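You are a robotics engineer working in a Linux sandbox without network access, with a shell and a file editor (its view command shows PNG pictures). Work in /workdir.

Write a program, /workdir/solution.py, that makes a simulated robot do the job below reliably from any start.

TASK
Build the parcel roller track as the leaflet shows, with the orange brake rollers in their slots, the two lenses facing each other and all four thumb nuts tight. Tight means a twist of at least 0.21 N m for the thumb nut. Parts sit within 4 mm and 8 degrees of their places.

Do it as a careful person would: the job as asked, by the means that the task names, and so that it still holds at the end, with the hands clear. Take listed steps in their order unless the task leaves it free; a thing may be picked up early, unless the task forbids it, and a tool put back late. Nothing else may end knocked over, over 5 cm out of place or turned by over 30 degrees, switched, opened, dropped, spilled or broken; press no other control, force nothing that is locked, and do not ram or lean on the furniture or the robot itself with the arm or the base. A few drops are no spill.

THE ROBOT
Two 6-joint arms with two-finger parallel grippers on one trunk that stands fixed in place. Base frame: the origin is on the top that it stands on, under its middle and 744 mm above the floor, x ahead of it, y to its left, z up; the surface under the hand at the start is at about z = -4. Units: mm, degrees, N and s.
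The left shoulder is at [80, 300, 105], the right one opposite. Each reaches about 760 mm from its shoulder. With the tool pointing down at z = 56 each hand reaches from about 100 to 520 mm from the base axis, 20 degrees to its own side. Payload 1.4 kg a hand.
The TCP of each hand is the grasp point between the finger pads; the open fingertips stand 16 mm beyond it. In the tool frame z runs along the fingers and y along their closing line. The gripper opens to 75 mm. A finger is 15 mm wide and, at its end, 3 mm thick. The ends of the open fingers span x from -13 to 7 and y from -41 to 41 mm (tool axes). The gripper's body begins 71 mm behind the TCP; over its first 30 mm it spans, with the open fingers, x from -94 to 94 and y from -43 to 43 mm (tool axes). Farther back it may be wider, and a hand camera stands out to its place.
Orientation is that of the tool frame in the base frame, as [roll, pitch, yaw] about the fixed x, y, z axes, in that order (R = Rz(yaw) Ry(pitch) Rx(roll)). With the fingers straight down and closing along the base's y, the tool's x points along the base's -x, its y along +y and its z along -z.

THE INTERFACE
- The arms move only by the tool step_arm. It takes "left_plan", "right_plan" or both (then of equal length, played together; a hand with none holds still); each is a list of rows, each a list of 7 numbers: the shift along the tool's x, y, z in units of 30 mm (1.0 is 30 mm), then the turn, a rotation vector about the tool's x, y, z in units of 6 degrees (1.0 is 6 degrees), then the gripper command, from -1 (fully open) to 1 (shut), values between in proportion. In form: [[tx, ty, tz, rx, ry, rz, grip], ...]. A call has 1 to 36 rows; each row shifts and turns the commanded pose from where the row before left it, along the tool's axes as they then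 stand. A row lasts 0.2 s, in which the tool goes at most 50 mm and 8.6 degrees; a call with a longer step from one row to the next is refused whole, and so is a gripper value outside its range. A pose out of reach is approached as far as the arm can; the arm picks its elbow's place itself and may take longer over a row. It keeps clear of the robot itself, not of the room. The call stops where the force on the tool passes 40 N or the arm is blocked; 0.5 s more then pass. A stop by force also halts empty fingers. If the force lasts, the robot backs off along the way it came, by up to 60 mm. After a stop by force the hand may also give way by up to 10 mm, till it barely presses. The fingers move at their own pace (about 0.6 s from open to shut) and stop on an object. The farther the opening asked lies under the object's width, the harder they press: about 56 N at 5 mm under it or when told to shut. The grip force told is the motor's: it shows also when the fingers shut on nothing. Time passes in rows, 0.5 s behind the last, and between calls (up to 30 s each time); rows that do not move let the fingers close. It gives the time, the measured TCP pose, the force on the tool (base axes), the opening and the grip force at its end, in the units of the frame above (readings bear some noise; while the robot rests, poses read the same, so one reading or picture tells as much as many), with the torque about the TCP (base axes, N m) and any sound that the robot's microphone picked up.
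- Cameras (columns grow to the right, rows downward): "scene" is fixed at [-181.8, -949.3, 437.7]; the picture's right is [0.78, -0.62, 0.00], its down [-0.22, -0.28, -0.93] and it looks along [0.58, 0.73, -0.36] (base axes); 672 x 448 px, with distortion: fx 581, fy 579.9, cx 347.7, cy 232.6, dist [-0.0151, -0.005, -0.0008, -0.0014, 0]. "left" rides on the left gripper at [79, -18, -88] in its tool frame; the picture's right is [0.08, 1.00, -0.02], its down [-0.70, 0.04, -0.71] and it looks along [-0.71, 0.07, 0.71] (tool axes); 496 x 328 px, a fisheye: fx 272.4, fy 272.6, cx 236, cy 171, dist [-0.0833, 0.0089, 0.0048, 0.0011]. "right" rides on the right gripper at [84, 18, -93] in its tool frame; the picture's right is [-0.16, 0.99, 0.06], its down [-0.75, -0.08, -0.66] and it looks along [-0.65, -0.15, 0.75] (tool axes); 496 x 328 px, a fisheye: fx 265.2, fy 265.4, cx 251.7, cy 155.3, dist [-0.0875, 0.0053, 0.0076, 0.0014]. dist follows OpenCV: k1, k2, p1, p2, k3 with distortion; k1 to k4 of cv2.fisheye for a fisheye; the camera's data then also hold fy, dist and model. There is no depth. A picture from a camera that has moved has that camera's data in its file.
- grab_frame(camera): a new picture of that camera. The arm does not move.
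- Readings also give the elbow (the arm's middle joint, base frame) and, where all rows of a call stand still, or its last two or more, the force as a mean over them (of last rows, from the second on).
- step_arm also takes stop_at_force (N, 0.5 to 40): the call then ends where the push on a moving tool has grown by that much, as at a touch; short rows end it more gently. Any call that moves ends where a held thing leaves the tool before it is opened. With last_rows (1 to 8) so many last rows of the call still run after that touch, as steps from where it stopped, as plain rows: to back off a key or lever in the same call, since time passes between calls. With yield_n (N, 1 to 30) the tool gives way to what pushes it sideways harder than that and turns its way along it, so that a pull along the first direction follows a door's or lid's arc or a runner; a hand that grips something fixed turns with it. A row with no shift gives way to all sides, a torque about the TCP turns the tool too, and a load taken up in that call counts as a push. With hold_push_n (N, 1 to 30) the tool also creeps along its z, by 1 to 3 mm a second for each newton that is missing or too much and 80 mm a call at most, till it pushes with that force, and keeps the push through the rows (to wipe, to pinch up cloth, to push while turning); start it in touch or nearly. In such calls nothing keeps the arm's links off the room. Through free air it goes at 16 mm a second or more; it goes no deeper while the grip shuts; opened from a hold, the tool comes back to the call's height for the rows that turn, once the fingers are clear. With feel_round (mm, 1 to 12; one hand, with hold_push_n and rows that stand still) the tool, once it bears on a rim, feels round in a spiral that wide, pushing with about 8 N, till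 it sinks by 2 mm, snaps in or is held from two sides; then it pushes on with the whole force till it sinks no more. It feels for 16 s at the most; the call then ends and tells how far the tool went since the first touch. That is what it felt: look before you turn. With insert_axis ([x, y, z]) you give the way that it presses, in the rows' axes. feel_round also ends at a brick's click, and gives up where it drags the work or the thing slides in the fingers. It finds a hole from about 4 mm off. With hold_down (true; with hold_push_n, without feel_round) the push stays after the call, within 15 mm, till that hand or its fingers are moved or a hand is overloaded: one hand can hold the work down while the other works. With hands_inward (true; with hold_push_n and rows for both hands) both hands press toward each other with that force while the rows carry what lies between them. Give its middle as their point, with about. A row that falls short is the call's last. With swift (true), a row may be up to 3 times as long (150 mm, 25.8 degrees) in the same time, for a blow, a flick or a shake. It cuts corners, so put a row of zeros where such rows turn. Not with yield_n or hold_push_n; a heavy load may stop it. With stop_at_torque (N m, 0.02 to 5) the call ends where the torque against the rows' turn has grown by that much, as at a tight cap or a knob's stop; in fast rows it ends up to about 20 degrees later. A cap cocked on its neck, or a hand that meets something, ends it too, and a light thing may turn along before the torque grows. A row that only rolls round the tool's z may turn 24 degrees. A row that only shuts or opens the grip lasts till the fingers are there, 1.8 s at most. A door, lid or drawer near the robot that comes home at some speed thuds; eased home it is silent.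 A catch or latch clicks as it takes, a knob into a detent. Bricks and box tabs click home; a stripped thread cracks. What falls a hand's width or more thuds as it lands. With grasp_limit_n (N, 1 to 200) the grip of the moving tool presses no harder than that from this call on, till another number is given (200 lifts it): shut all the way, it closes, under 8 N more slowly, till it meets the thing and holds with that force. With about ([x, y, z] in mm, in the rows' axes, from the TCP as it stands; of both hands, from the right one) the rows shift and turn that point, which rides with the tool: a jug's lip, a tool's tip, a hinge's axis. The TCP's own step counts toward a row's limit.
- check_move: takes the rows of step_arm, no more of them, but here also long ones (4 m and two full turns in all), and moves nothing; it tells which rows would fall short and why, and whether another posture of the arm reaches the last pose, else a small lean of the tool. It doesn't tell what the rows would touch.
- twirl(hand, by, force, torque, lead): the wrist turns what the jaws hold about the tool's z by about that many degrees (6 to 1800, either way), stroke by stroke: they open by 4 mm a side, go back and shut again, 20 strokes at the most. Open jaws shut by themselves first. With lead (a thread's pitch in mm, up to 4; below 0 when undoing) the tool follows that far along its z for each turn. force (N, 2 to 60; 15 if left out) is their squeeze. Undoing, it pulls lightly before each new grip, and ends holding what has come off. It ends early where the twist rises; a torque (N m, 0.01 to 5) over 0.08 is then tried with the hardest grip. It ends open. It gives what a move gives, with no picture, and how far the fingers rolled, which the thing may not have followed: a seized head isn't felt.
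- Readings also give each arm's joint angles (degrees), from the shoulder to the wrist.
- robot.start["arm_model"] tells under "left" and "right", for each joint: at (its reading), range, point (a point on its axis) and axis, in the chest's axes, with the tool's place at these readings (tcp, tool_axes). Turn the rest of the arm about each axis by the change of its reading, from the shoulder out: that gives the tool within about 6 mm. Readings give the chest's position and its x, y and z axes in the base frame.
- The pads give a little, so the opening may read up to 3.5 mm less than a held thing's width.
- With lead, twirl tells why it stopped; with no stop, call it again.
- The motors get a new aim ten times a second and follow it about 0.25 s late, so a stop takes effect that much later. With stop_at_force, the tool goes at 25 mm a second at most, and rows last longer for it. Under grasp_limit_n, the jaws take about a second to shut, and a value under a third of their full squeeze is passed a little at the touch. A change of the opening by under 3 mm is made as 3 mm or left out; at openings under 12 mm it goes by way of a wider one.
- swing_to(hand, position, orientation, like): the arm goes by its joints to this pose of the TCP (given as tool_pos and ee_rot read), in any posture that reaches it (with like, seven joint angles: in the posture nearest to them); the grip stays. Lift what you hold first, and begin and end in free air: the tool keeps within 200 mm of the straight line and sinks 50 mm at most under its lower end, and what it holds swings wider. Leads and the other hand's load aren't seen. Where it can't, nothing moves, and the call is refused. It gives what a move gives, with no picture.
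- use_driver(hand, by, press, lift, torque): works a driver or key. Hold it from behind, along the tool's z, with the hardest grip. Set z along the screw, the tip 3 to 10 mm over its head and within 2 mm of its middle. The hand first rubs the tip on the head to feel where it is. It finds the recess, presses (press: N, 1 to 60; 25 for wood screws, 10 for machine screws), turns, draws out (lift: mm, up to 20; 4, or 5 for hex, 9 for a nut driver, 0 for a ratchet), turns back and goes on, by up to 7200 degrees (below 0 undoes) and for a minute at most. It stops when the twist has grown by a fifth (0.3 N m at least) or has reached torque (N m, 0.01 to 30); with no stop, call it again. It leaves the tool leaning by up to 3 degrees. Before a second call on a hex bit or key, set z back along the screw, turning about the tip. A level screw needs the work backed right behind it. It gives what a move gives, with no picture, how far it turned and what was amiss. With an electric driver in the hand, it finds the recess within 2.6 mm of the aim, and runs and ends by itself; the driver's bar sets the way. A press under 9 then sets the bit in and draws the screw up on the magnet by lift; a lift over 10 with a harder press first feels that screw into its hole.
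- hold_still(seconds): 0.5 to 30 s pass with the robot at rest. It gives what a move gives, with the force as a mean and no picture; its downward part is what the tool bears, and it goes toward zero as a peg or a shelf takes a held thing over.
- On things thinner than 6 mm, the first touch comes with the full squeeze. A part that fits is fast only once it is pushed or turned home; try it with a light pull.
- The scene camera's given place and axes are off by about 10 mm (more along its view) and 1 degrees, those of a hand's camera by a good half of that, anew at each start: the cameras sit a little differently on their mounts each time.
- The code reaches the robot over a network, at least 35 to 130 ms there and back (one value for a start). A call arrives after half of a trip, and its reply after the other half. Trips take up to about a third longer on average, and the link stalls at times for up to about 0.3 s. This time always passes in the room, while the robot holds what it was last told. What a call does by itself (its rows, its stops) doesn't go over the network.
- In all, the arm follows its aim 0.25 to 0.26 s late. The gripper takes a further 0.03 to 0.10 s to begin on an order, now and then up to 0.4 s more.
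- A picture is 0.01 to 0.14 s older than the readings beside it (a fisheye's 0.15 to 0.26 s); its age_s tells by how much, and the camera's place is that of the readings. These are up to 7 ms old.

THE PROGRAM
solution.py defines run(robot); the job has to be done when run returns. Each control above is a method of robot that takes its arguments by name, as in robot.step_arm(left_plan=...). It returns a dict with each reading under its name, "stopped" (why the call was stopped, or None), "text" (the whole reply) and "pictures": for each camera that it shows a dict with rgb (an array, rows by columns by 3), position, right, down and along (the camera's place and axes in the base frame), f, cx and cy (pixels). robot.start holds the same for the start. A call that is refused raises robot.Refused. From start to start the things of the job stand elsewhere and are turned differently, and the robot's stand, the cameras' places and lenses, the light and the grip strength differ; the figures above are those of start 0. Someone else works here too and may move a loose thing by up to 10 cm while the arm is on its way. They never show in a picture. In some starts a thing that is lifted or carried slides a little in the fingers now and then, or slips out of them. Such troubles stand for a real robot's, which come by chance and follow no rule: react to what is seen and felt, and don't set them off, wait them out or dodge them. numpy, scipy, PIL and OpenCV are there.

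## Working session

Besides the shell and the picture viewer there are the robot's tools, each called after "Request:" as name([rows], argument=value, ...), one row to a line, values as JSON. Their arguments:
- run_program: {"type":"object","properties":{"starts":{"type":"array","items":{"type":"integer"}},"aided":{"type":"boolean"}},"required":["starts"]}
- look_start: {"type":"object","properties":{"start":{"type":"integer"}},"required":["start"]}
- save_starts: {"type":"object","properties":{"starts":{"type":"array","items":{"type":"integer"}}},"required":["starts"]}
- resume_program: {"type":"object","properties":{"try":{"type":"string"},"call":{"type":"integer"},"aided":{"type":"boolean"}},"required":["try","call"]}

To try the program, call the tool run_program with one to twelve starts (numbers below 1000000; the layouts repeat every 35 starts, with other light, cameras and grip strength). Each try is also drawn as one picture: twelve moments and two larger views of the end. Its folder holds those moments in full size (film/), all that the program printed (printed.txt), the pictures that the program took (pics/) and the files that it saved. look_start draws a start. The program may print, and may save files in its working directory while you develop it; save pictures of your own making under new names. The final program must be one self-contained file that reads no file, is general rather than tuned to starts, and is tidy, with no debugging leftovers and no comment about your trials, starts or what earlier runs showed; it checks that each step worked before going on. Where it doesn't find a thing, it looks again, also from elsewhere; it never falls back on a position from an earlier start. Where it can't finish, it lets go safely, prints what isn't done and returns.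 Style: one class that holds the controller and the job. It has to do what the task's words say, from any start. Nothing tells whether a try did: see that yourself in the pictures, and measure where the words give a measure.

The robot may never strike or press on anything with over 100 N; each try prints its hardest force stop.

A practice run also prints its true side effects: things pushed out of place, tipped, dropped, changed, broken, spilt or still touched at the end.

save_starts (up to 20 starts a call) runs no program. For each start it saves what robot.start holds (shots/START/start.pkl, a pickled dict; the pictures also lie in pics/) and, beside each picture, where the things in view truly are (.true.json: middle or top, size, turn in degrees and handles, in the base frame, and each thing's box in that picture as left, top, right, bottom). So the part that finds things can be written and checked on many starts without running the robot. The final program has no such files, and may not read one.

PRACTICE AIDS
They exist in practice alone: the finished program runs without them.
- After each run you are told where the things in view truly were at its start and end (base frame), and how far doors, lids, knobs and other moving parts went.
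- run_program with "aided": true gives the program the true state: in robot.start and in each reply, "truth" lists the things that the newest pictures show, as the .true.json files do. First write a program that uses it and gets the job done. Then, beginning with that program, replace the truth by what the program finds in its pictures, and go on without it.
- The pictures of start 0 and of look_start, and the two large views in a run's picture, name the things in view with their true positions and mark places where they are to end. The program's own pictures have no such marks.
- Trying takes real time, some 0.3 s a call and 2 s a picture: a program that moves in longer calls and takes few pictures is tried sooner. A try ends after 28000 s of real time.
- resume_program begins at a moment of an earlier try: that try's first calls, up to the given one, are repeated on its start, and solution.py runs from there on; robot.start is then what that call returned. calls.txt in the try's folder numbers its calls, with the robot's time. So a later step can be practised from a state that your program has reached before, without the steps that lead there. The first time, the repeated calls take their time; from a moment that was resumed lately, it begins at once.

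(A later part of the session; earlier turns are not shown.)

```bash
cd /workdir; cat > tools/lay.py <<'E'
import json,glob,pickle,numpy as np,cv2
from scipy.spatial.transform import Rotation as Ro
def things(s):
    best=[]
    for c in ('scene','left','right'):
        for t in json.load(open(f'shots/{s}/pics/000_{c}.true.json'))['things']:
            if not any(b['name']==t['name'] and b['centre']==t['centre'] for b in best): best.append(t)
    return best
if __name__=='__main__':
    S=list(range(38))+[70,71]
    M=np.full((8*260,5*420,3),255,np.uint8)
    col={'track base':(80,80,80),'slotted rail':(160,160,160),'guide bar':(0,160,0),'roller':(255,0,0),'brake roller':(0,120,255),'end stop':(0,0,0),'light sensor':(0,200,200),'reflector':(0,0,255)}
    for k,s in enumerate(S):
        T=things(s)
        ox,oy=k%5*420+200,k//5*260+240
        P=lambda x,y:(int(ox-y*0.3),int(oy-x*0.3))
        cv2.putText(M,str(s),(ox-190,oy-220),0,0.6,(0,0,0),1)
        for y in (300,-300): cv2.circle(M,P(60,y),10,(0,0,0),1)
        for t in T:
            a=np.radians(t['yaw']);sx,sy=t['size'][:2]
            if 'roller' in t['name']: sx,sy=t['size'][0],t['size'][2]
            c=np.array(t['centre'][:2]);u=np.array([np.cos(a),np.sin(a)]);v=np.array([-u[1],u[0]])
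            cv2.fillPoly(M,[np.array([P(*(c+i*u*sx/2+j*v*sy/2)) for i,j in((1,1),(1,-1),(-1,-1),(-1,1))])],col.get(t['name'],(255,0,255)))
        d={t['name']:t for t in T}
        print(s,len(T),d['track base']['centre'],d['track base']['yaw'],d['track base']['foot_top_z'],*[[int(v) for v in d[n]['size']] for n in col if n in d and n!='brake roller'], set(d)-set(col))
    cv2.imwrite('tmp/lay.png',M)
    for s in S[:14]:
        d=pickle.load(open(f'shots/{s}/start.pkl','rb'))
        for h in('left','right'):
            p=d['pictures'][h];R=Ro.from_euler('xyz',d[h+'_ee_rot'],degrees=True).as_matrix()
            print(s,h,np.round(R.T@(p['position']-d[h+'_tool_pos']),0),np.round(R.T@p['along'],2),np.round(R.T@p['right'],2),p['f'],p['cx'],p['cy'],p['rgb'].shape,p['model'])
E
python3 tools/lay.py
```

```text
0 16 [279.0, -90.0, 35.0] -91.0 [-4.0, 73.0] [379, 170, 77] [322, 17, 32] [322, 17, 19] [27, 27, 144] [8, 95, 71] [23, 23, 47] [23, 23, 47] set()
1 16 [210.0, -23.0, 34.0] -88.0 [-7.0, 76.0] [410, 185, 83] [349, 18, 35] [349, 18, 21] [29, 29, 156] [8, 103, 77] [25, 25, 51] [25, 25, 51] set()
2 16 [237.0, -38.0, 39.0] -100.0 [-2.0, 81.0] [412, 186, 83] [350, 19, 35] [350, 19, 21] [29, 29, 157] [8, 103, 77] [25, 25, 52] [25, 25, 52] set()
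3 16 [333.0, 21.0, 36.0] -87.0 [-3.0, 75.0] [383, 172, 78] [326, 17, 33] [326, 17, 19] [27, 27, 146] [8, 96, 72] [23, 23, 48] [23, 23, 48] set()
4 16 [299.0, -118.0, 42.0] -96.0 [-1.0, 85.0] [425, 191, 86] [362, 19, 36] [362, 19, 21] [30, 30, 162] [9, 106, 80] [26, 26, 53] [26, 26, 53] set()
5 16 [353.0, -126.0, 36.0] -80.0 [-4.0, 75.0] [389, 175, 79] [331, 18, 33] [331, 18, 19] [27, 27, 148] [8, 97, 73] [23, 23, 49] [23, 23, 49] set()
6 16 [262.0, -3.0, 35.0] -93.0 [-3.0, 74.0] [377, 170, 76] [320, 17, 32] [320, 17, 19] [26, 26, 143] [8, 94, 71] [23, 23, 47] [23, 23, 47] set()
7 16 [282.0, 73.0, 35.0] -82.0 [-6.0, 76.0] [404, 182, 82] [343, 18, 34] [343, 18, 20] [28, 28, 153] [8, 101, 76] [24, 24, 50] [24, 24, 50] set()
8 16 [294.0, -50.0, 38.0] -98.0 [-5.0, 81.0] [422, 190, 85] [359, 19, 36] [359, 19, 21] [30, 30, 160] [8, 106, 79] [25, 25, 53] [25, 25, 53] set()
9 16 [232.0, 22.0, 39.0] -85.0 [-2.0, 81.0] [405, 182, 82] [344, 18, 34] [344, 18, 20] [28, 28, 154] [8, 101, 76] [24, 24, 51] [24, 24, 51] set()
10 16 [327.0, 3.0, 36.0] -75.0 [-7.0, 78.0] [420, 189, 85] [357, 19, 36] [357, 19, 21] [29, 29, 160] [8, 105, 79] [25, 25, 53] {'thumb nut'}
11 16 [298.0, -90.0, 40.0] -88.0 [0.0, 81.0] [401, 180, 81] [341, 18, 34] [341, 18, 20] [28, 28, 152] [8, 100, 75] [24, 24, 50] [24, 24, 50] set()
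12 16 [310.0, -28.0, 37.0] -81.0 [-4.0, 78.0] [405, 182, 82] [344, 18, 34] [344, 18, 20] [28, 28, 154] [8, 101, 76] [24, 24, 51] [24, 24, 51] set()
13 16 [233.0, 183.0, 31.0] -89.0 [-9.0, 72.0] [402, 181, 81] [341, 18, 34] [341, 18, 20] [28, 28, 153] [8, 100, 75] [24, 24, 50] [24, 24, 50] set()
14 16 [283.0, -13.0, 38.0] -104.0 [-5.0, 81.0] [427, 192, 86] [363, 19, 36] [363, 19, 21] [30, 30, 162] [9, 107, 80] [26, 26, 53] [26, 26, 53] set()
15 16 [286.0, -190.0, 39.0] -101.0 [-1.0, 80.0] [396, 178, 80] [336, 18, 34] [336, 18, 20] [28, 28, 150] [8, 99, 74] [24, 24, 49] [24, 24, 49] set()
16 16 [254.0, 31.0, 41.0] -86.0 [-2.0, 83.0] [420, 189, 85] [357, 19, 36] [357, 19, 21] [29, 29, 160] [8, 105, 79] [25, 25, 52] [25, 25, 52] set()
17 16 [326.0, 74.0, 38.0] -82.0 [-6.0, 81.0] [431, 194, 87] [366, 19, 37] [366, 19, 22] [30, 30, 164] [9, 108, 81] [26, 26, 54] [26, 26, 54] set()
18 16 [264.0, 256.0, 34.0] -81.0 [-10.0, 77.0] [429, 193, 87] [365, 19, 36] [365, 19, 21] [30, 30, 163] [9, 107, 80] [26, 26, 54] [26, 26, 54] set()
19 16 [250.0, -1.0, 36.0] -86.0 [-4.0, 76.0] [396, 178, 80] [336, 18, 34] [336, 18, 20] [28, 28, 150] [8, 99, 74] [24, 24, 49] [24, 24, 49] set()
20 16 [284.0, 184.0, 33.0] -81.0 [-7.0, 72.0] [388, 174, 78] [329, 17, 33] [329, 17, 19] [27, 27, 147] [8, 97, 73] [23, 23, 48] [23, 23, 48] set()
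21 16 [300.0, 55.0, 43.0] -90.0 [0.0, 86.0] [425, 191, 86] [361, 19, 36] [361, 19, 21] [30, 30, 161] [8, 106, 80] [25, 25, 53] [25, 25, 53] set()
22 16 [357.0, -29.0, 33.0] -95.0 [-9.0, 74.0] [407, 183, 82] [346, 18, 35] [346, 18, 20] [28, 28, 155] [8, 102, 76] [24, 24, 51] {'thumb nut'}
23 16 [339.0, 25.0, 38.0] -105.0 [-6.0, 81.0] [430, 194, 87] [366, 19, 37] [366, 19, 22] [30, 30, 163] [9, 108, 81] [26, 26, 54] [26, 26, 54] set()
24 16 [284.0, -123.0, 37.0] -101.0 [-6.0, 80.0] [423, 190, 86] [359, 19, 36] [359, 19, 21] [30, 30, 161] [8, 106, 79] [25, 25, 53] [25, 25, 53] set()
25 16 [342.0, -30.0, 35.0] -90.0 [-3.0, 73.0] [372, 167, 75] [316, 17, 32] [316, 17, 19] [26, 26, 141] [7, 93, 70] [22, 22, 47] [22, 22, 47] set()
26 16 [288.0, -11.0, 36.0] -80.0 [-2.0, 73.0] [369, 166, 75] [314, 17, 31] [314, 17, 18] [26, 26, 140] [7, 92, 69] [22, 22, 46] [22, 22, 46] set()
27 16 [292.0, 161.0, 31.0] -77.0 [-9.0, 71.0] [396, 178, 80] [336, 18, 34] [336, 18, 20] [28, 28, 150] [8, 99, 74] [24, 24, 49] [24, 24, 49] set()
28 16 [320.0, -7.0, 39.0] -99.0 [-1.0, 80.0] [398, 179, 81] [338, 18, 34] [338, 18, 20] [28, 28, 151] [8, 100, 75] [24, 24, 50] [24, 24, 50] set()
29 16 [338.0, -48.0, 35.0] -82.0 [-7.0, 77.0] [417, 188, 84] [354, 19, 35] [354, 19, 21] [29, 29, 158] [8, 104, 78] [25, 25, 52] [25, 25, 52] set()
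30 16 [283.0, 186.0, 35.0] -87.0 [-7.0, 77.0] [418, 188, 85] [355, 19, 36] [355, 19, 21] [29, 29, 159] [8, 104, 78] [25, 25, 52] [25, 25, 52] set()
31 16 [300.0, 91.0, 28.0] -94.0 [-9.0, 66.0] [373, 168, 75] [317, 17, 32] [317, 17, 19] [26, 26, 142] [7, 93, 70] [22, 22, 47] [22, 22, 47] set()
32 16 [291.0, -24.0, 32.0] -80.0 [-7.0, 70.0] [379, 170, 77] [322, 17, 32] [322, 17, 19] [26, 26, 144] [8, 95, 71] [23, 23, 47] [23, 23, 47] set()
33 16 [265.0, -25.0, 42.0] -100.0 [0.0, 84.0] [419, 188, 85] [356, 19, 36] [356, 19, 21] [29, 29, 159] [8, 105, 79] [25, 25, 52] [25, 25, 52] set()
34 16 [249.0, -4.0, 35.0] -87.0 [-3.0, 73.0] [372, 167, 75] [316, 17, 32] [316, 17, 19] [26, 26, 141] [7, 93, 70] [22, 22, 46] [22, 22, 46] set()
35 16 [279.0, -90.0, 35.0] -91.0 [-4.0, 73.0] [379, 170, 77] [322, 17, 32] [322, 17, 19] [27, 27, 144] [8, 95, 71] [23, 23, 47] [23, 23, 47] set()
36 16 [210.0, -23.0, 34.0] -88.0 [-7.0, 76.0] [410, 185, 83] [349, 18, 35] [349, 18, 21] [29, 29, 156] [8, 103, 77] [25, 25, 51] [25, 25, 51] set()
37 16 [237.0, -38.0, 39.0] -100.0 [-2.0, 81.0] [412, 186, 83] [350, 19, 35] [350, 19, 21] [29, 29, 157] [8, 103, 77] [25, 25, 52] [25, 25, 52] set()
70 16 [279.0, -90.0, 35.0] -91.0 [-4.0, 73.0] [379, 170, 77] [322, 17, 32] [322, 17, 19] [27, 27, 144] [8, 95, 71] [23, 23, 47] [23, 23, 47] set()
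71 16 [210.0, -23.0, 34.0] -88.0 [-7.0, 76.0] [410, 185, 83] [349, 18, 35] [349, 18, 21] [29, 29, 156] [8, 103, 77] [25, 25, 51] [25, 25, 51] set()
0 left [ 79. -17. -88.] [-0.71  0.08  0.7 ] [ 0.08  1.   -0.02] 272.4 236.0 171.0 (328, 496, 3) fisheye
0 right [ 84.  18. -92.] [-0.65 -0.15  0.75] [-0.16  0.99  0.06] 265.2 251.7 155.3 (328, 496, 3) fisheye
1 left [ 82. -19. -90.] [-0.64  0.11  0.76] [ 0.16  0.99 -0.01] 263.1 258.4 171.5 (328, 496, 3) fisheye
1 right [ 82.  21. -91.] [-0.59 -0.08  0.8 ] [-0.22  0.97 -0.06] 235.3 238.3 163.1 (328, 496, 3) fisheye
2 left [ 74. -17. -87.] [-0.61  0.13  0.78] [ 0.19  0.98 -0.01] 276.5 238.1 161.1 (328, 496, 3) fisheye
2 right [ 86.  12. -91.] [-0.7  -0.13  0.7 ] [-0.22  0.98 -0.04] 276.8 250.0 172.0 (328, 496, 3) fisheye
3 left [ 83. -12. -92.] [-0.65  0.07  0.75] [0.13 0.99 0.03] 263.8 245.3 166.9 (328, 496, 3) fisheye
3 right [ 78.  10. -87.] [-0.65 -0.07  0.75] [-0.21  0.97 -0.09] 253.7 241.7 163.8 (328, 496, 3) fisheye
4 left [ 83. -19. -90.] [-0.65  0.07  0.75] [0.15 0.99 0.03] 259.7 256.9 158.2 (328, 496, 3) fisheye
4 right [ 85.  17. -92.] [-0.57 -0.16  0.81] [-0.29  0.96 -0.02] 269.2 235.3 171.7 (328, 496, 3) fisheye
5 left [ 80. -14. -91.] [-0.61  0.1   0.79] [0.25 0.96 0.08] 258.2 258.7 161.4 (328, 496, 3) fisheye
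5 right [ 80.  20. -86.] [-0.63 -0.12  0.76] [-0.13  0.99  0.04] 254.1 260.2 158.7 (328, 496, 3) fisheye
6 left [ 85. -17. -93.] [-0.71  0.09  0.7 ] [0.17 0.98 0.05] 246.2 254.3 157.9 (328, 496, 3) fisheye
6 right [ 81.  18. -87.] [-0.63 -0.13  0.77] [-0.24  0.97 -0.03] 272.0 253.8 163.6 (328, 496, 3) fisheye
7 left [ 84. -16. -93.] [-0.71  0.08  0.7 ] [0.12 0.99 0.  ] 254.8 254.6 160.1 (328, 496, 3) fisheye
7 right [ 80.  11. -91.] [-0.6  -0.07  0.8 ] [-0.12  0.99  0.  ] 253.7 243.1 166.6 (328, 496, 3) fisheye
8 left [ 80. -15. -92.] [-0.69  0.08  0.72] [0.14 0.99 0.03] 256.3 245.1 161.1 (328, 496, 3) fisheye
8 right [ 83.  13. -92.] [-0.58 -0.1   0.81] [-0.15  0.99  0.02] 253.8 249.1 160.0 (328, 496, 3) fisheye
9 left [ 78. -17. -88.] [-0.65  0.12  0.75] [ 0.14  0.99 -0.03] 254.3 251.7 159.9 (328, 496, 3) fisheye
9 right [ 76.  19. -88.] [-0.69 -0.15  0.7 ] [-0.27  0.96 -0.06] 271.9 247.7 167.0 (328, 496, 3) fisheye
10 left [ 77. -17. -89.] [-0.61  0.07  0.79] [ 0.09  1.   -0.03] 259.2 242.9 170.7 (328, 496, 3) fisheye
10 right [ 77.  13. -86.] [-0.61 -0.2   0.77] [-0.22  0.97  0.08] 248.0 242.0 157.1 (328, 496, 3) fisheye
11 left [ 84. -18. -92.] [-0.6   0.08  0.8 ] [ 0.12  0.99 -0.01] 266.3 250.1 160.9 (328, 496, 3) fisheye
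11 right [ 80.  10. -90.] [-0.69 -0.16  0.71] [-0.26  0.97 -0.03] 254.2 244.2 161.2 (328, 496, 3) fisheye
12 left [ 78. -12. -91.] [-0.6   0.07  0.79] [0.21 0.98 0.07] 248.4 260.8 167.1 (328, 496, 3) fisheye
12 right [ 83.  20. -91.] [-0.58 -0.13  0.81] [-0.2   0.98  0.02] 250.5 240.2 161.2 (328, 496, 3) fisheye
13 left [ 81. -16. -89.] [-0.65  0.11  0.75] [0.24 0.97 0.07] 254.0 246.6 161.7 (328, 496, 3) fisheye
13 right [ 77.  13. -92.] [-0.69 -0.15  0.71] [-0.21  0.98  0.01] 258.5 236.3 163.3 (328, 496, 3) fisheye
```

View /workdir/tmp/lay.png

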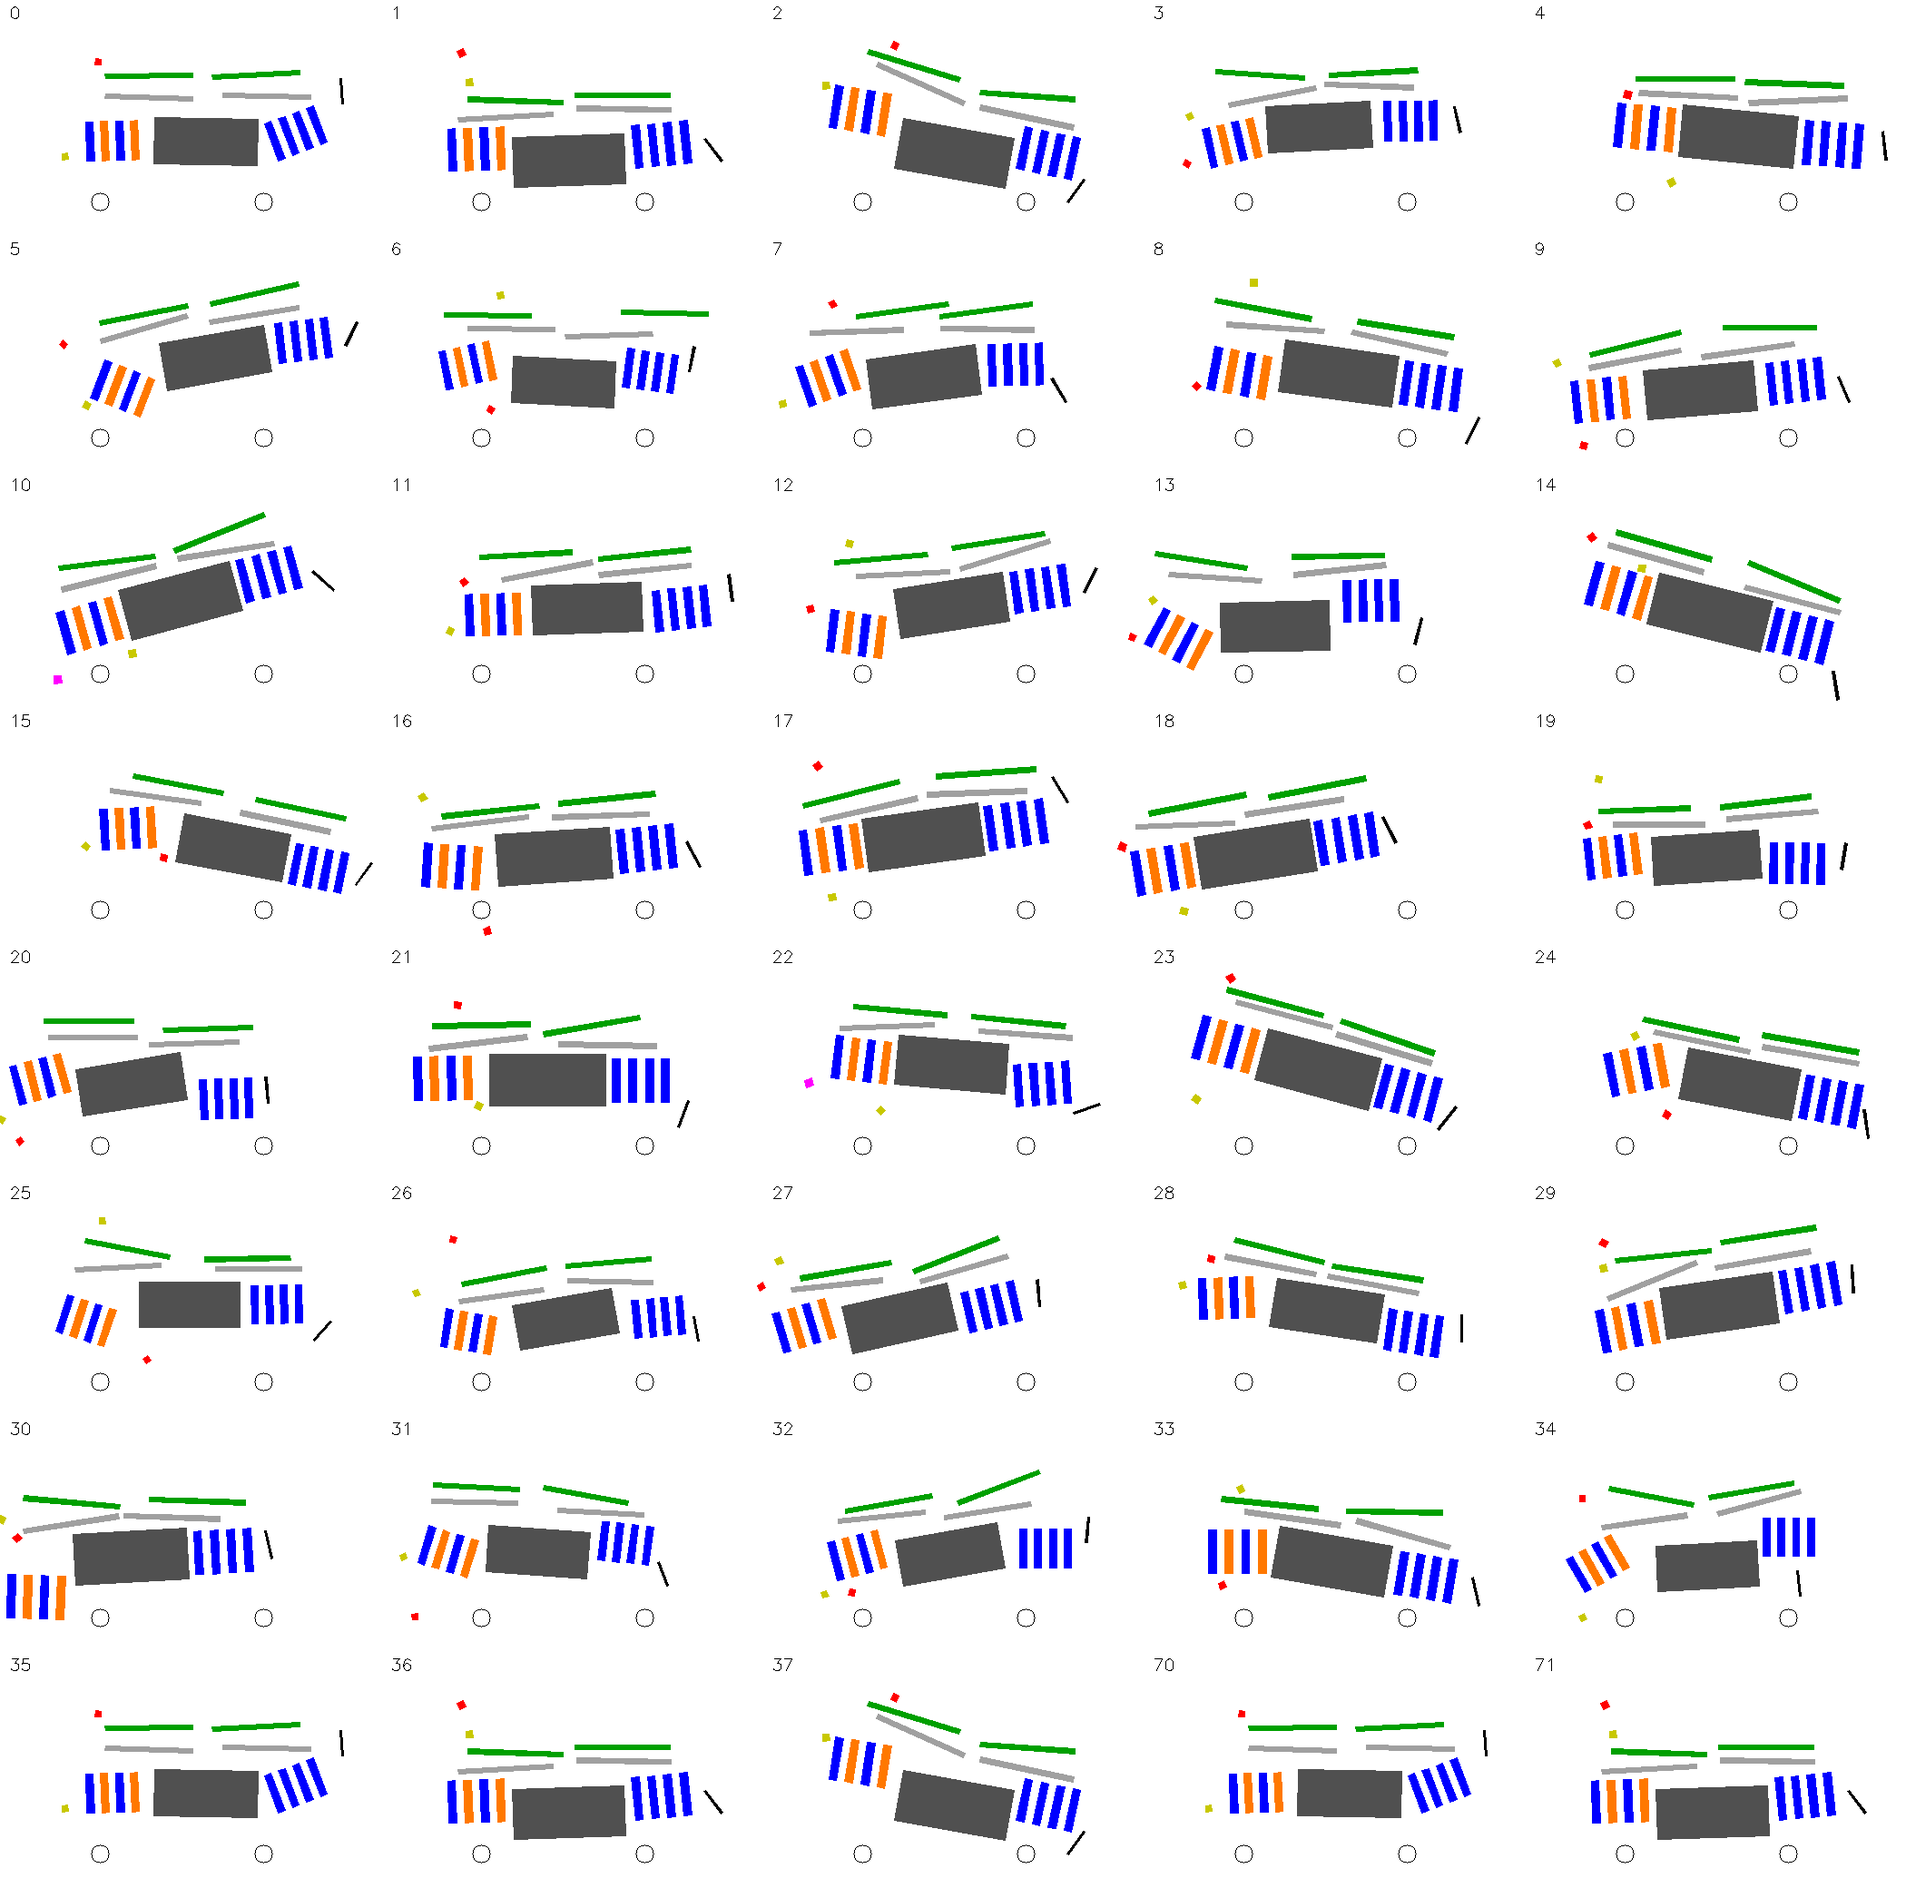

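```bash
cd /workdir; cat > solution.py <<'E'
import numpy as np, time, pickle
from scipy.spatial.transform import Rotation as Ro
def run(robot):
    s=robot.start
    print(s.keys())
    print(s.get('truth'))
    def show(tag,r):
        print(tag,r['t'],r['right_tool_pos'],r['right_ee_rot'],r['right_ft_force'],r['right_joint angles'],r['stopped'],list(r['pictures']))
    t=time.time()
    r=robot.step_arm(right_plan=[[0,0,0,0,0,0,-1]]);show('zero',r);print(r['text'],r.keys(),time.time()-t)
    for i in range(3):
        r=robot.step_arm(right_plan=[[0,0,0,0,0,0,-1]]);show('zero',r)
    for i in range(8):
        r=robot.step_arm(right_plan=[[0,1/30,0,0,0,0,-1]]);show('y+1',r)
    for i in range(8):
        r=robot.step_arm(right_plan=[[0,-1/30,0,0,0,0,-1]]);show('y-1',r)
    for i in range(10):
        r=robot.step_arm(right_plan=[[0,0,-1/30,0,0,0,-1]]);show('up1',r)
    for i in range(10):
        r=robot.step_arm(right_plan=[[0,0,1/30,0,0,0,-1]]);show('dn1',r)
    print(robot.check_move(right_plan=[[0,0,-5,0,0,0,-1]]))
    for pos,p in (([430,-200,260],-65),([500,-200,220],-55),([520,-100,250],-55),([520,-260,250],-55),([540,-200,130],-45),([540,-80,130],-45),([540,-280,130],-45)):
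        try:
            r=robot.swing_to(hand='right',position=pos,orientation=(Ro.from_euler('y',p*0.6,degrees=True)*Ro.from_euler('xyz',[180,0,180],degrees=True)).as_euler('xyz',degrees=True).tolist());show('swing',r)
            t=time.time();r=robot.grab_frame(camera='right');print(r['text'],r.keys(),time.time()-t)
        except robot.Refused as e: print('refused',e)
    print(r.get('truth'))
E
```

```text
(no output)
```

Request:
run_program(starts=[0], aided=true)

```text
start 0: the program ran to its end; ended at 39 s after 54 calls; force stops 0; side effects: none; picture: runs/004_start0/film.png
truly, at the start (base frame, mm): track base middle [279.0, -90.0, 35.0], turned -91.0 degrees; slotted rail middle [442.0, 119.0, 12.0], turned -92.0 degrees; guide bar middle [522.0, 119.0, 6.0], turned -89.0 degrees; slotted rail middle [446.0, -313.0, 12.0], turned -91.0 degrees; guide bar middle [526.0, -274.0, 6.0], turned -87.0 degrees; roller middle [280.0, 336.0, 15.0], turned -88.0 degrees; roller middle [340.0, -497.0, 15.0], turned -69.0 degrees; roller middle [283.0, 226.0, 15.0], turned -88.0 degrees; roller middle [282.0, -343.0, 15.0], turned -69.0 degrees; brake roller middle [285.0, 171.0, 15.0], turned -88.0 degrees; roller middle [320.0, -446.0, 15.0], turned -69.0 degrees; brake roller middle [282.0, 281.0, 15.0], turned -88.0 degrees; roller middle [301.0, -394.0, 15.0], turned -69.0 degrees; end stop middle [465.0, -588.0, 37.0], turned 94.0 degrees; light sensor middle [226.0, 427.0, 20.0], turned 97.0 degrees; reflector middle [573.0, 306.0, 20.0], turned 84.0 degrees
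truly, at the end (base frame, mm): track base middle [279.0, -90.0, 35.0], turned -91.0 degrees; slotted rail middle [442.0, 119.0, 12.0], turned -92.0 degrees; guide bar middle [522.0, 119.0, 6.0], turned -89.0 degrees; slotted rail middle [446.0, -313.0, 12.0], turned -91.0 degrees; guide bar middle [526.0, -274.0, 6.0], turned -87.0 degrees; roller middle [280.0, 336.0, 15.0], turned -88.0 degrees; roller middle [340.0, -497.0, 15.0], turned -69.0 degrees; roller middle [283.0, 226.0, 15.0], turned -88.0 degrees; roller middle [282.0, -343.0, 15.0], turned -69.0 degrees; brake roller middle [285.0, 171.0, 15.0], turned -88.0 degrees; roller middle [320.0, -446.0, 15.0], turned -69.0 degrees; brake roller middle [282.0, 281.0, 15.0], turned -88.0 degrees; roller middle [301.0, -394.0, 15.0], turned -69.0 degrees; end stop middle [465.0, -588.0, 37.0], turned 94.0 degrees; light sensor middle [226.0, 427.0, 20.0], turned 97.0 degrees; reflector middle [573.0, 306.0, 20.0], turned 84.0 degrees
0.1, 22.2] None []
taken dict_keys(['stopped', 'text', 'taken', 'truth', 'pictures']) 0.5518665313720703
swing 38.6 [537.4, -288.8, 126.5] [-178.9, 25.3, 177.5] [4.5, -0.9, 1.8] [2.0, 33.5, 0.0, 61.7, 59.6, 93.0, 4.1] None []
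taken dict_keys(['stopped', 'text', 'taken', 'truth', 'pictures']) 0.8070065975189209
[{'name': 'track base', 'centre': [279.0, -90.0, 35.0], 'size': [379.0, 170.0, 77.0], 'yaw': -91.0, 'tilt': 0, 'foot_top_z': [-4.0, 73.0]}, {'name': 'slotted rail', 'centre': [442.0, 119.0, 12.0], 'size': [322.0, 17.0, 32.0], 'yaw': -92.0, 'tilt': 0, 'foot_top_z': [-4.0, 28.0]}, {'name': 'guide bar', 'centre': [522.0, 119.0, 6.0], 'size': [322.0, 17.0, 19.0], 'yaw': -89.0, 'tilt': 0, 'foot_top_z': [-4.0, 15.0]}, {'name': 'slotted rail', 'centre': [446.0, -313.0, 12.0], 'size': [322.0, 17.0, 32.0], 'yaw': -91.0, 'tilt': 0, 'foot_top_z': [-4.0, 28.0]}, {'name': 'guide bar', 'centre': [526.0, -274.0, 6.0], 'size': [322.0, 17.0, 19.0], 'yaw': -87.0, 'tilt': 0, 'foot_top_z': [-4.0, 15.0]}, {'name': 'roller', 'centre': [280.0, 336.0, 15.0], 'size': [27.0, 27.0, 144.0], 'yaw': -88.0, 'tilt': 90, 'foot_top_z': [1.0, 30.0]}, {'name': 'roller', 'centre': [340.0, -497.0, 15.0], 'size': [27.0, 27.0, 144.0], 'yaw': -69.0, 'tilt': 90, 'foot_top_z': [1.0, 30.0]}, {'name': 'roller', 'centre': [283.0, 226.0, 15.0], 'size': [27.0, 27.0, 144.0], 'yaw': -88.0, 'tilt': 90, 'foot_top_z': [1.0, 30.0]}, {'name': 'roller', 'centre': [282.0, -343.0, 15.0], 'size': [27.0, 27.0, 144.0], 'yaw': -69.0, 'tilt': 90, 'foot_top_z': [1.0, 30.0]}, {'name': 'brake roller', 'centre': [285.0, 171.0, 15.0], 'size': [27.0, 27.0, 144.0], 'yaw': -88.0, 'tilt': 90, 'foot_top_z': [1.0, 30.0]}, {'name': 'roller', 'centre': [320.0, -446.0, 15.0], 'size': [27.0, 27.0, 144.0], 'yaw': -69.0, 'tilt': 90, 'foot_top_z': [1.0, 30.0]}, {'name': 'brake roller', 'centre': [282.0, 281.0, 15.0], 'size': [27.0, 27.0, 144.0], 'yaw': -88.0, 'tilt': 90, 'foot_top_z': [1.0, 30.0]}, {'name': 'roller', 'centre': [301.0, -394.0, 15.0], 'size': [27.0, 27.0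, 144.0], 'yaw': -69.0, 'tilt': 90, 'foot_top_z': [1.0, 30.0]}, {'name': 'end stop', 'centre': [465.0, -588.0, 37.0], 'size': [8.0, 95.0, 71.0], 'yaw': 94.0, 'tilt': 0, 'foot_top_z': [2.0, 73.0]}, {'name': 'light sensor', 'centre': [226.0, 427.0, 20.0], 'size': [23.0, 23.0, 47.0], 'yaw': 97.0, 'tilt': 0, 'foot_top_z': [-4.0, 44.0]}, {'name': 'reflector', 'centre': [573.0, 306.0, 20.0], 'size': [23.0, 23.0, 47.0], 'yaw': 84.0, 'tilt': 0, 'foot_top_z': [-4.0, 44.0]}]
```

```bash
cd /workdir; ls -R runs/004_start0; cut -c1-600 runs/004_start0/printed.txt; head -5 runs/004_start0/calls.txt
```

```text
runs/004_start0:
calls.txt
film
film.png
pics
printed.txt
solution.py

runs/004_start0/film:
00_0s.png
01_6s.png
02_6s.png
03_11s.png
04_16s.png
05_22s.png
06_22s.png
07_27s.png
08_33s.png
09_39s.png
10_39s.png
11_39s.png

runs/004_start0/pics:
000_left.json
000_left.png
000_right.json
000_right.png
000_scene.json
000_scene.png
049_right.json
049_right.png
051_right.json
051_right.png
054_right.json
054_right.png
056_right.json
056_right.png
058_right.json
058_right.png
061_right.json
061_right.png
dict_keys(['stopped', 'text', 't', 'left_tool_pos', 'left_ee_rot', 'left_ft_force', 'left_torque', 'left_width', 'left_grasp_force', 'left_joint angles', 'left_elbow', 'right_tool_pos', 'right_ee_rot', 'right_ft_force', 'right_torque', 'right_width', 'right_grasp_force', 'right_joint angles', 'right_elbow', 'chest position', 'chest axes', 'truth', 'pictures', 'arm_model'])
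[{'name': 'track base', 'centre': [279.0, -90.0, 35.0], 'size': [379.0, 170.0, 77.0], 'yaw': -91.0, 'tilt': 0, 'foot_top_z': [-4.0, 73.0]}, {'name': 'slotted rail', 'centre': [442.0, 119.0, 12.0], 'size': [322.0, 17.0, 32.0], 'yaw': -92.0, 'tilt': 0, 'foot_top_z': [-4.0, 28.0]}, {'name': 'guide bar', 'centre': [522.0, 119.0, 6.0], 'size': [322.0, 17.0, 19.0], 'yaw': -89.0, 'tilt': 0, 'foot_top_z': [-4.0, 15.0]}, {'name': 'slotted rail', 'centre': [446.0, -313.0, 12.0], 'size': [322.0, 17.0, 32.0], 'yaw': -91.0, 'tilt': 0, 'foot_top_z': [-4.0, 28.0]}, {'name': 'guide bar', 'centre': [526.0, -27
zero 0.8 [398.2, -293.4, 120.6] [179.3, -1.2, -179.9] [0.3, 0.2, -1.0] [0.7, 25.9, 0.0, 73.9, 81.4, 89.3, 0.5] None []
t: 0.8
left_tool_pos: [398.1, 293.2, 112.4]
left_ee_rot: [-179.3, -0.5, -179.7]
left_ft_force: [0.9, 0.4, -0.6]
left_mean force: [-0.27, -0.2, 0.13]
left_torque: [0.01, 0.0, -0.03]
left_width: 75.0
left_grasp_force: 0.0
left_joint angles: [0.7, 25.1, 0.0, 76.8, 78.6, 89.3, 0.9]
left_elbow: [191.9, 298.0, 344.0]
right_tool_pos: [398.2, -293.4, 120.6]
right_ee_rot: [179.3, -1.2, -179.9]
right_ft_force: [0.3, 0.2, -1.0]
right_mean force: [0.2, -0.15, 0.13]
right_torque: [0.02, 0.02, -0.02]
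right_width: 75.0
right_grasp_force: 0.1
right_joint angles: [0.7, 25.9, 0.0, 73.9, 81.4, 89.3, 0.5]
right_elbow: [195.2, -297.7, 342.0]
right joints allow a turn about the tool's z of: [120.0, -120.0]
chest position: [-0.1, 0.0, 105.0]
chest axes: [[1.0, 0.0, 0.0], [0.0, 1.0, 0.0], [0.0, 0.0, 1.0]] dict_keys(['stopped', 'text', 't', 'left_tool_pos', 'left_ee_rot', 'left_ft_force', 'left_mean force', 'left_torque', 'left_width', 'left_grasp_force', 'left_joint angles', 'left_elbow', 'right_tool_pos', 'right_ee_rot', 'right_ft_force', 'right_mean force', 'right_torque', 'right_width', 'right_grasp_force', 'right_joint angles', 'right_elbow', "right joints allow a turn about the tool's z of", 'chest position', 'chest axes', 'truth', 'pictures']) 0.4050440788269043
zero 1.6 [398.2, -293.4, 120.6] [179.3, -1.2, -179.9] [-0.4, 0.0, 0.4] [0.7, 25.9, 0.0, 73.9, 81.4, 89.3, 0.5] None []
zero 2.4 [398.2, -293.4, 120.6] [179.3, -1.2, -179.9] [-0.2, -0.1, -0.5] [0.7, 25.9, 0.0, 73.9, 81.4, 89.3, 0.5] None []
zero 3.1 [398.2, -293.4, 120.6] [179.3, -1.2, -179.9] [-0.3, 0.3, -0.2] [0.7, 25.9, 0.0, 73.9, 81.4, 89.3, 0.5] None []
y+1 3.9 [398.2, -292.8, 120.6] [179.3, -1.2, -179.8] [-0.7, 0.3, 0.8] [0.8, 25.9, 0.0, 73.9, 81.4, 89.3, 0.6] None []
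y+1 4.7 [398.0, -292.3, 120.7] [179.3, -1.2, -179.7] [-0.1, -0.8, 0.0] [0.9, 25.9, 0.0, 73.8, 81.4, 89.3, 0.6] None []
y+1 5.5 [398.0, -292.2, 120.7] [179.3, -1.2, -179.7] [-0.5, -0.6, -0.1] [0.9, 25.9, 0.0, 73.8, 81.4, 89.2, 0.6] None []
y+1 6.3 [398.0, -292.0, 120.7] [179.3, -1.2, -179.7] [0.0, -0.2, -0.3] [0.9, 25.9, 0.0, 73.8, 81.4, 89.2, 0.6] None []
y+1 7.1 [398.1, -291.3, 120.7] [179.3, -1.2, -179.6] [0.9, 0.1, -0.5] [1.1, 25.9, 0.0, 73.8, 81.4, 89.2, 0.6] None []
y+1 7.8 [398.2, -291.0, 120.7] [179.3, -1.2, -179.6] [1.1, -1.0, -0.1] [1.1, 25.9, 0.0, 73.8, 81.4, 89.2, 0.6] None []
y+1 8.6 [398.2, -290.0, 120.6] [179.3, -1.2, -179.5] [0.6, -0.6, 0.4] [1.3, 25.9, 0.0, 73.8, 81.4, 89.2, 0.8] None []
y+1 9.4 [398.1, -288.9, 120.7] [179.3, -1.2, -179.5] [0.2, 0.1, 0.7] [1.4, 25.9, 0.0, 73.8, 81.4, 89.2, 0.9] None []
y-1 10.2 [398.1, -288.9, 120.7] [179.3, -1.2, -179.6] [1.6, -0.1, -0.2] [1.4, 25.9, 0.0, 73.8, 81.4, 89.2, 1.0] None []
y-1 11.0 [398.1, -289.1, 120.7] [179.3, -1.2, -179.6] [0.0, -1.3, 0.4] [1.4, 25.9, 0.0, 73.8, 81.4, 89.2, 1.0] None []
y-1 11.8 [398.0, -289.4, 120.5] [179.3, -1.2, -179.6] [-1.3, -0.5, 0.8] [1.3, 25.9, 0.0, 73.8, 81.4, 89.2, 0.9] None []
y-1 12.6 [398.0, -290.3, 120.8] [179.3, -1.2, -179.7] [0.4, 0.4, -0.1] [1.2, 25.9, 0.0, 73.8, 81.4, 89.2, 0.9] None []
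y-1 13.3 [398.0, -290.6, 120.8] [179.3, -1.2, -179.8] [0.3, 0.0, 0.7] [1.1, 25.9, 0.0, 73.8, 81.4, 89.2, 0.9] None []
y-1 14.1 [398.0, -290.7, 120.7] [179.3, -1.2, -179.8] [0.1, -0.2, 0.3] [1.1, 25.9, 0.0, 73.8, 81.4, 89.3, 0.9] None []
y-1 14.9 [398.1, -290.9, 120.6] [179.3, -1.2, -179.8] [1.3, 1.2, 0.3] [1.0, 25.9, 0.0, 73.9, 81.4, 89.3, 0.9] None []
y-1 15.7 [398.1, -291.0, 120.6] [179.3, -1.2, -179.8] [0.2, -0.1, 1.2] [1.0, 25.9, 0.0, 73.9, 81.4, 89.3, 0.9] None []
up1 16.5 [397.8, -291.0, 120.7] [179.3, -1.2, -179.8] [0.0, 0.5, -0.3] [1.0, 25.9, 0.0, 73.8, 81.5, 89.3, 0.9] None []
up1 17.3 [397.8, -291.0, 120.7] [179.3, -1.2, -179.8] [-1.6, -0.1, -0.2] [1.0, 25.9, 0.0, 73.8, 81.5, 89.3, 0.9] None []
up1 18.1 [397.5, -291.0, 120.8] [179.3, -1.3, -179.8] [-1.8, 0.6, -1.8] [1.0, 25.9, 0.0, 73.8, 81.5, 89.3, 0.9] None []
up1 18.8 [397.1, -291.1, 121.1] [179.3, -1.4, -179.8] [-1.9, 0.4, -1.2] [1.0, 25.9, 0.0, 73.8, 81.7, 89.3, 0.9] None []
up1 19.6 [397.0, -291.1, 122.4] [179.3, -1.4, -179.8] [-3.2, 1.4, -2.0] [1.0, 25.9, 0.0, 73.5, 82.0, 89.3, 0.9] None []
up1 20.4 [396.6, -291.1, 122.6] [179.3, -1.5, -179.8] [-2.0, 0.9, -1.6] [1.0, 25.9, 0.0, 73.5, 82.1, 89.3, 0.9] None []
up1 21.2 [396.3, -291.0, 123.2] [179.3, -1.6, -179.8] [-2.2, 0.4, -2.0] [1.0, 25.9, 0.0, 73.3, 82.3, 89.3, 0.9] None []
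up1 22.0 [396.1, -291.0, 124.0] [179.3, -1.6, -179.8] [-1.9, 0.6, -1.9] [1.0, 25.9, 0.0, 73.2, 82.4, 89.3, 0.9] None []
up1 22.8 [396.3, -291.2, 124.9] [179.3, -1.6, -179.8] [-2.4, 0.2, -2.1] [1.0, 25.9, 0.0, 73.0, 82.6, 89.3, 0.9] None []
up1 23.6 [396.6, -290.9, 127.0] [179.3, -1.4, -179.8] [-3.1, 0.9, -1.9] [1.0, 25.9, 0.0, 72.4, 83.0, 89.3, 0.9] None []
dn1 24.4 [396.5, -290.9, 127.1] [179.3, -1.5, -179.8] [-2.8, 0.2, -1.7] [1.0, 25.9, 0.0, 72.4, 83.1, 89.3, 0.9] None []
dn1 25.1 [396.6, -290.9, 127.1] [179.3, -1.4, -179.8] [-1.5, 0.3, -0.5] [1.0, 25.9, 0.0, 72.4, 83.0, 89.3, 0.9] None []
dn1 25.9 [396.8, -290.9, 127.1] [179.3, -1.4, -179.8] [-0.1, -0.4, 0.1] [1.0, 25.9, 0.0, 72.4, 83.0, 89.3, 0.9] None []
dn1 26.7 [397.0, -290.8, 127.0] [179.3, -1.3, -179.8] [-0.7, 0.6, 0.1] [1.0, 25.9, 0.0, 72.4, 83.0, 89.3, 0.9] None []
dn1 27.5 [397.1, -290.8, 126.9] [179.3, -1.3, -179.8] [-0.6, -0.3, 0.2] [1.0, 25.9, 0.0, 72.4, 82.9, 89.3, 0.9] None []
dn1 28.3 [397.3, -291.1, 127.2] [179.3, -1.3, -179.8] [0.8, -0.2, 0.6] [1.0, 25.9, 0.0, 72.4, 82.9, 89.3, 0.9] None []
dn1 29.1 [397.4, -291.1, 127.1] [179.3, -1.3, -179.8] [1.0, 0.1, 1.2] [1.0, 25.9, 0.0, 72.4, 82.9, 89.3, 0.9] None []
dn1 29.9 [397.8, -291.1, 127.0] [179.3, -1.2, -179.8] [1.5, 0.7, 1.7] [1.0, 25.9, 0.0, 72.5, 82.8, 89.3, 0.9] None []
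dn1 30.6 [398.4, -291.0, 126.1] [179.3, -1.0, -179.8] [1.0, 0.4, 0.8] [1.0, 25.9, 0.0, 72.6, 82.5, 89.3, 0.9] None []
dn1 31.4 [398.6, -291.1, 125.6] [179.3, -1.0, -179.8] [1.3, 0.2, 1.5] [1.0, 25.9, 0.0, 72.7, 82.3, 89.3, 0.9] None []
{'stopped': None, 'text': 'right hand would fall short: row 1 (row 1: joint 4 at its end (1 is at the shoulder); short by 124.0 mm and 0.0 degrees; no clear posture reaches the last pose from here; it does with the tool turned by [0.0, -30.0, 0.0] degrees about the base axes)', 'right hand would fall short': 'row 1 (row 1: joint 4 at its end (1 is at the shoulder); short by 124.0 mm and 0.0 degrees; no clear posture reaches the last pose from here; it does with the tool turned by [0.0, -30.0, 0.0] degrees about the base axes)', 'truth': [{'name': 'track base', 'centre': [279.0, -90.0, 35.0], '
swing 32.5 [418.3, -197.5, 265.1] [179.7, 38.1, -177.0] [-1.8, -0.1, -0.7] [18.6, 3.6, 0.0, 73.4, 65.9, 99.3, 12.4] None []
taken dict_keys(['stopped', 'text', 'taken', 'truth', 'pictures']) 1.0022225379943848
swing 33.6 [499.8, -199.6, 213.8] [-179.5, 33.1, 179.1] [-4.1, -0.3, -3.6] [14.8, 23.6, 0.0, 58.6, 65.9, 98.9, 13.3] None []
taken dict_keys(['stopped', 'text', 'taken', 'truth', 'pictures']) 0.5627105236053467
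refused it found no way there; nothing moved
swing 34.8 [524.4, -262.7, 258.3] [179.8, 35.5, 177.9] [-6.0, 0.4, -3.5] [5.5, 32.1, 0.0, 34.9, 77.6, 94.2, 6.2] None []
taken dict_keys(['stopped', 'text', 'taken', 'truth', 'pictures']) 0.5623211860656738
swing 35.9 [529.2, -199.9, 130.9] [180.0, 24.6, -178.3] [0.6, 0.3, 0.6] [12.7, 35.3, 0.0, 57.6, 62.8, 94.5, 10.0] None []
taken dict_keys(['stopped', 'text', 'taken', 'truth', 'pictures']) 0.5322141647338867
swing 37.2 [539.8, -71.0, 136.5] [178.5, 28.2, -178.1] [-3.8, -2.0, -1.5] [26.9, 53.8, 0.0, 24.3, 75.4, 100.1, 22.2] None []
taken dict_keys(['stopped', 'text', 'taken', 'truth', 'pictures']) 0.5518665313720703
swing 38.6 [537.4, -288.8, 126.5] [-178.9, 25.3, 177.5] [4.5, -0.9, 1.8] [2.0, 33.5, 0.0, 61.7, 59.6, 93.0, 4.1] None []
taken dict_keys(['stopped', 'text', 'taken', 'truth', 'pictures']) 0.8070065975189209
[{'name': 'track base', 'centre': [279.0, -90.0, 35.0], 'size': [379.0, 170.0, 77.0], 'yaw': -91.0, 'tilt': 0, 'foot_top_z': [-4.0, 73.0]}, {'name': 'slotted rail', 'centre': [442.0, 119.0, 12.0], 'size': [322.0, 17.0, 32.0], 'yaw': -92.0, 'tilt': 0, 'foot_top_z': [-4.0, 28.0]}, {'name': 'guide bar', 'centre': [522.0, 119.0, 6.0], 'size': [322.0, 17.0, 19.0], 'yaw': -89.0, 'tilt': 0, 'foot_top_z': [-4.0, 15.0]}, {'name': 'slotted rail', 'centre': [446.0, -313.0, 12.0], 'size': [322.0, 17.0, 32.0], 'yaw': -91.0, 'tilt': 0, 'foot_top_z': [-4.0, 28.0]}, {'name': 'guide bar', 'centre': [526.0, -27
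1 0.8 s step_arm
2 1.6 s step_arm
3 2.4 s step_arm
4 3.1 s step_arm
5 3.9 s step_arm
```

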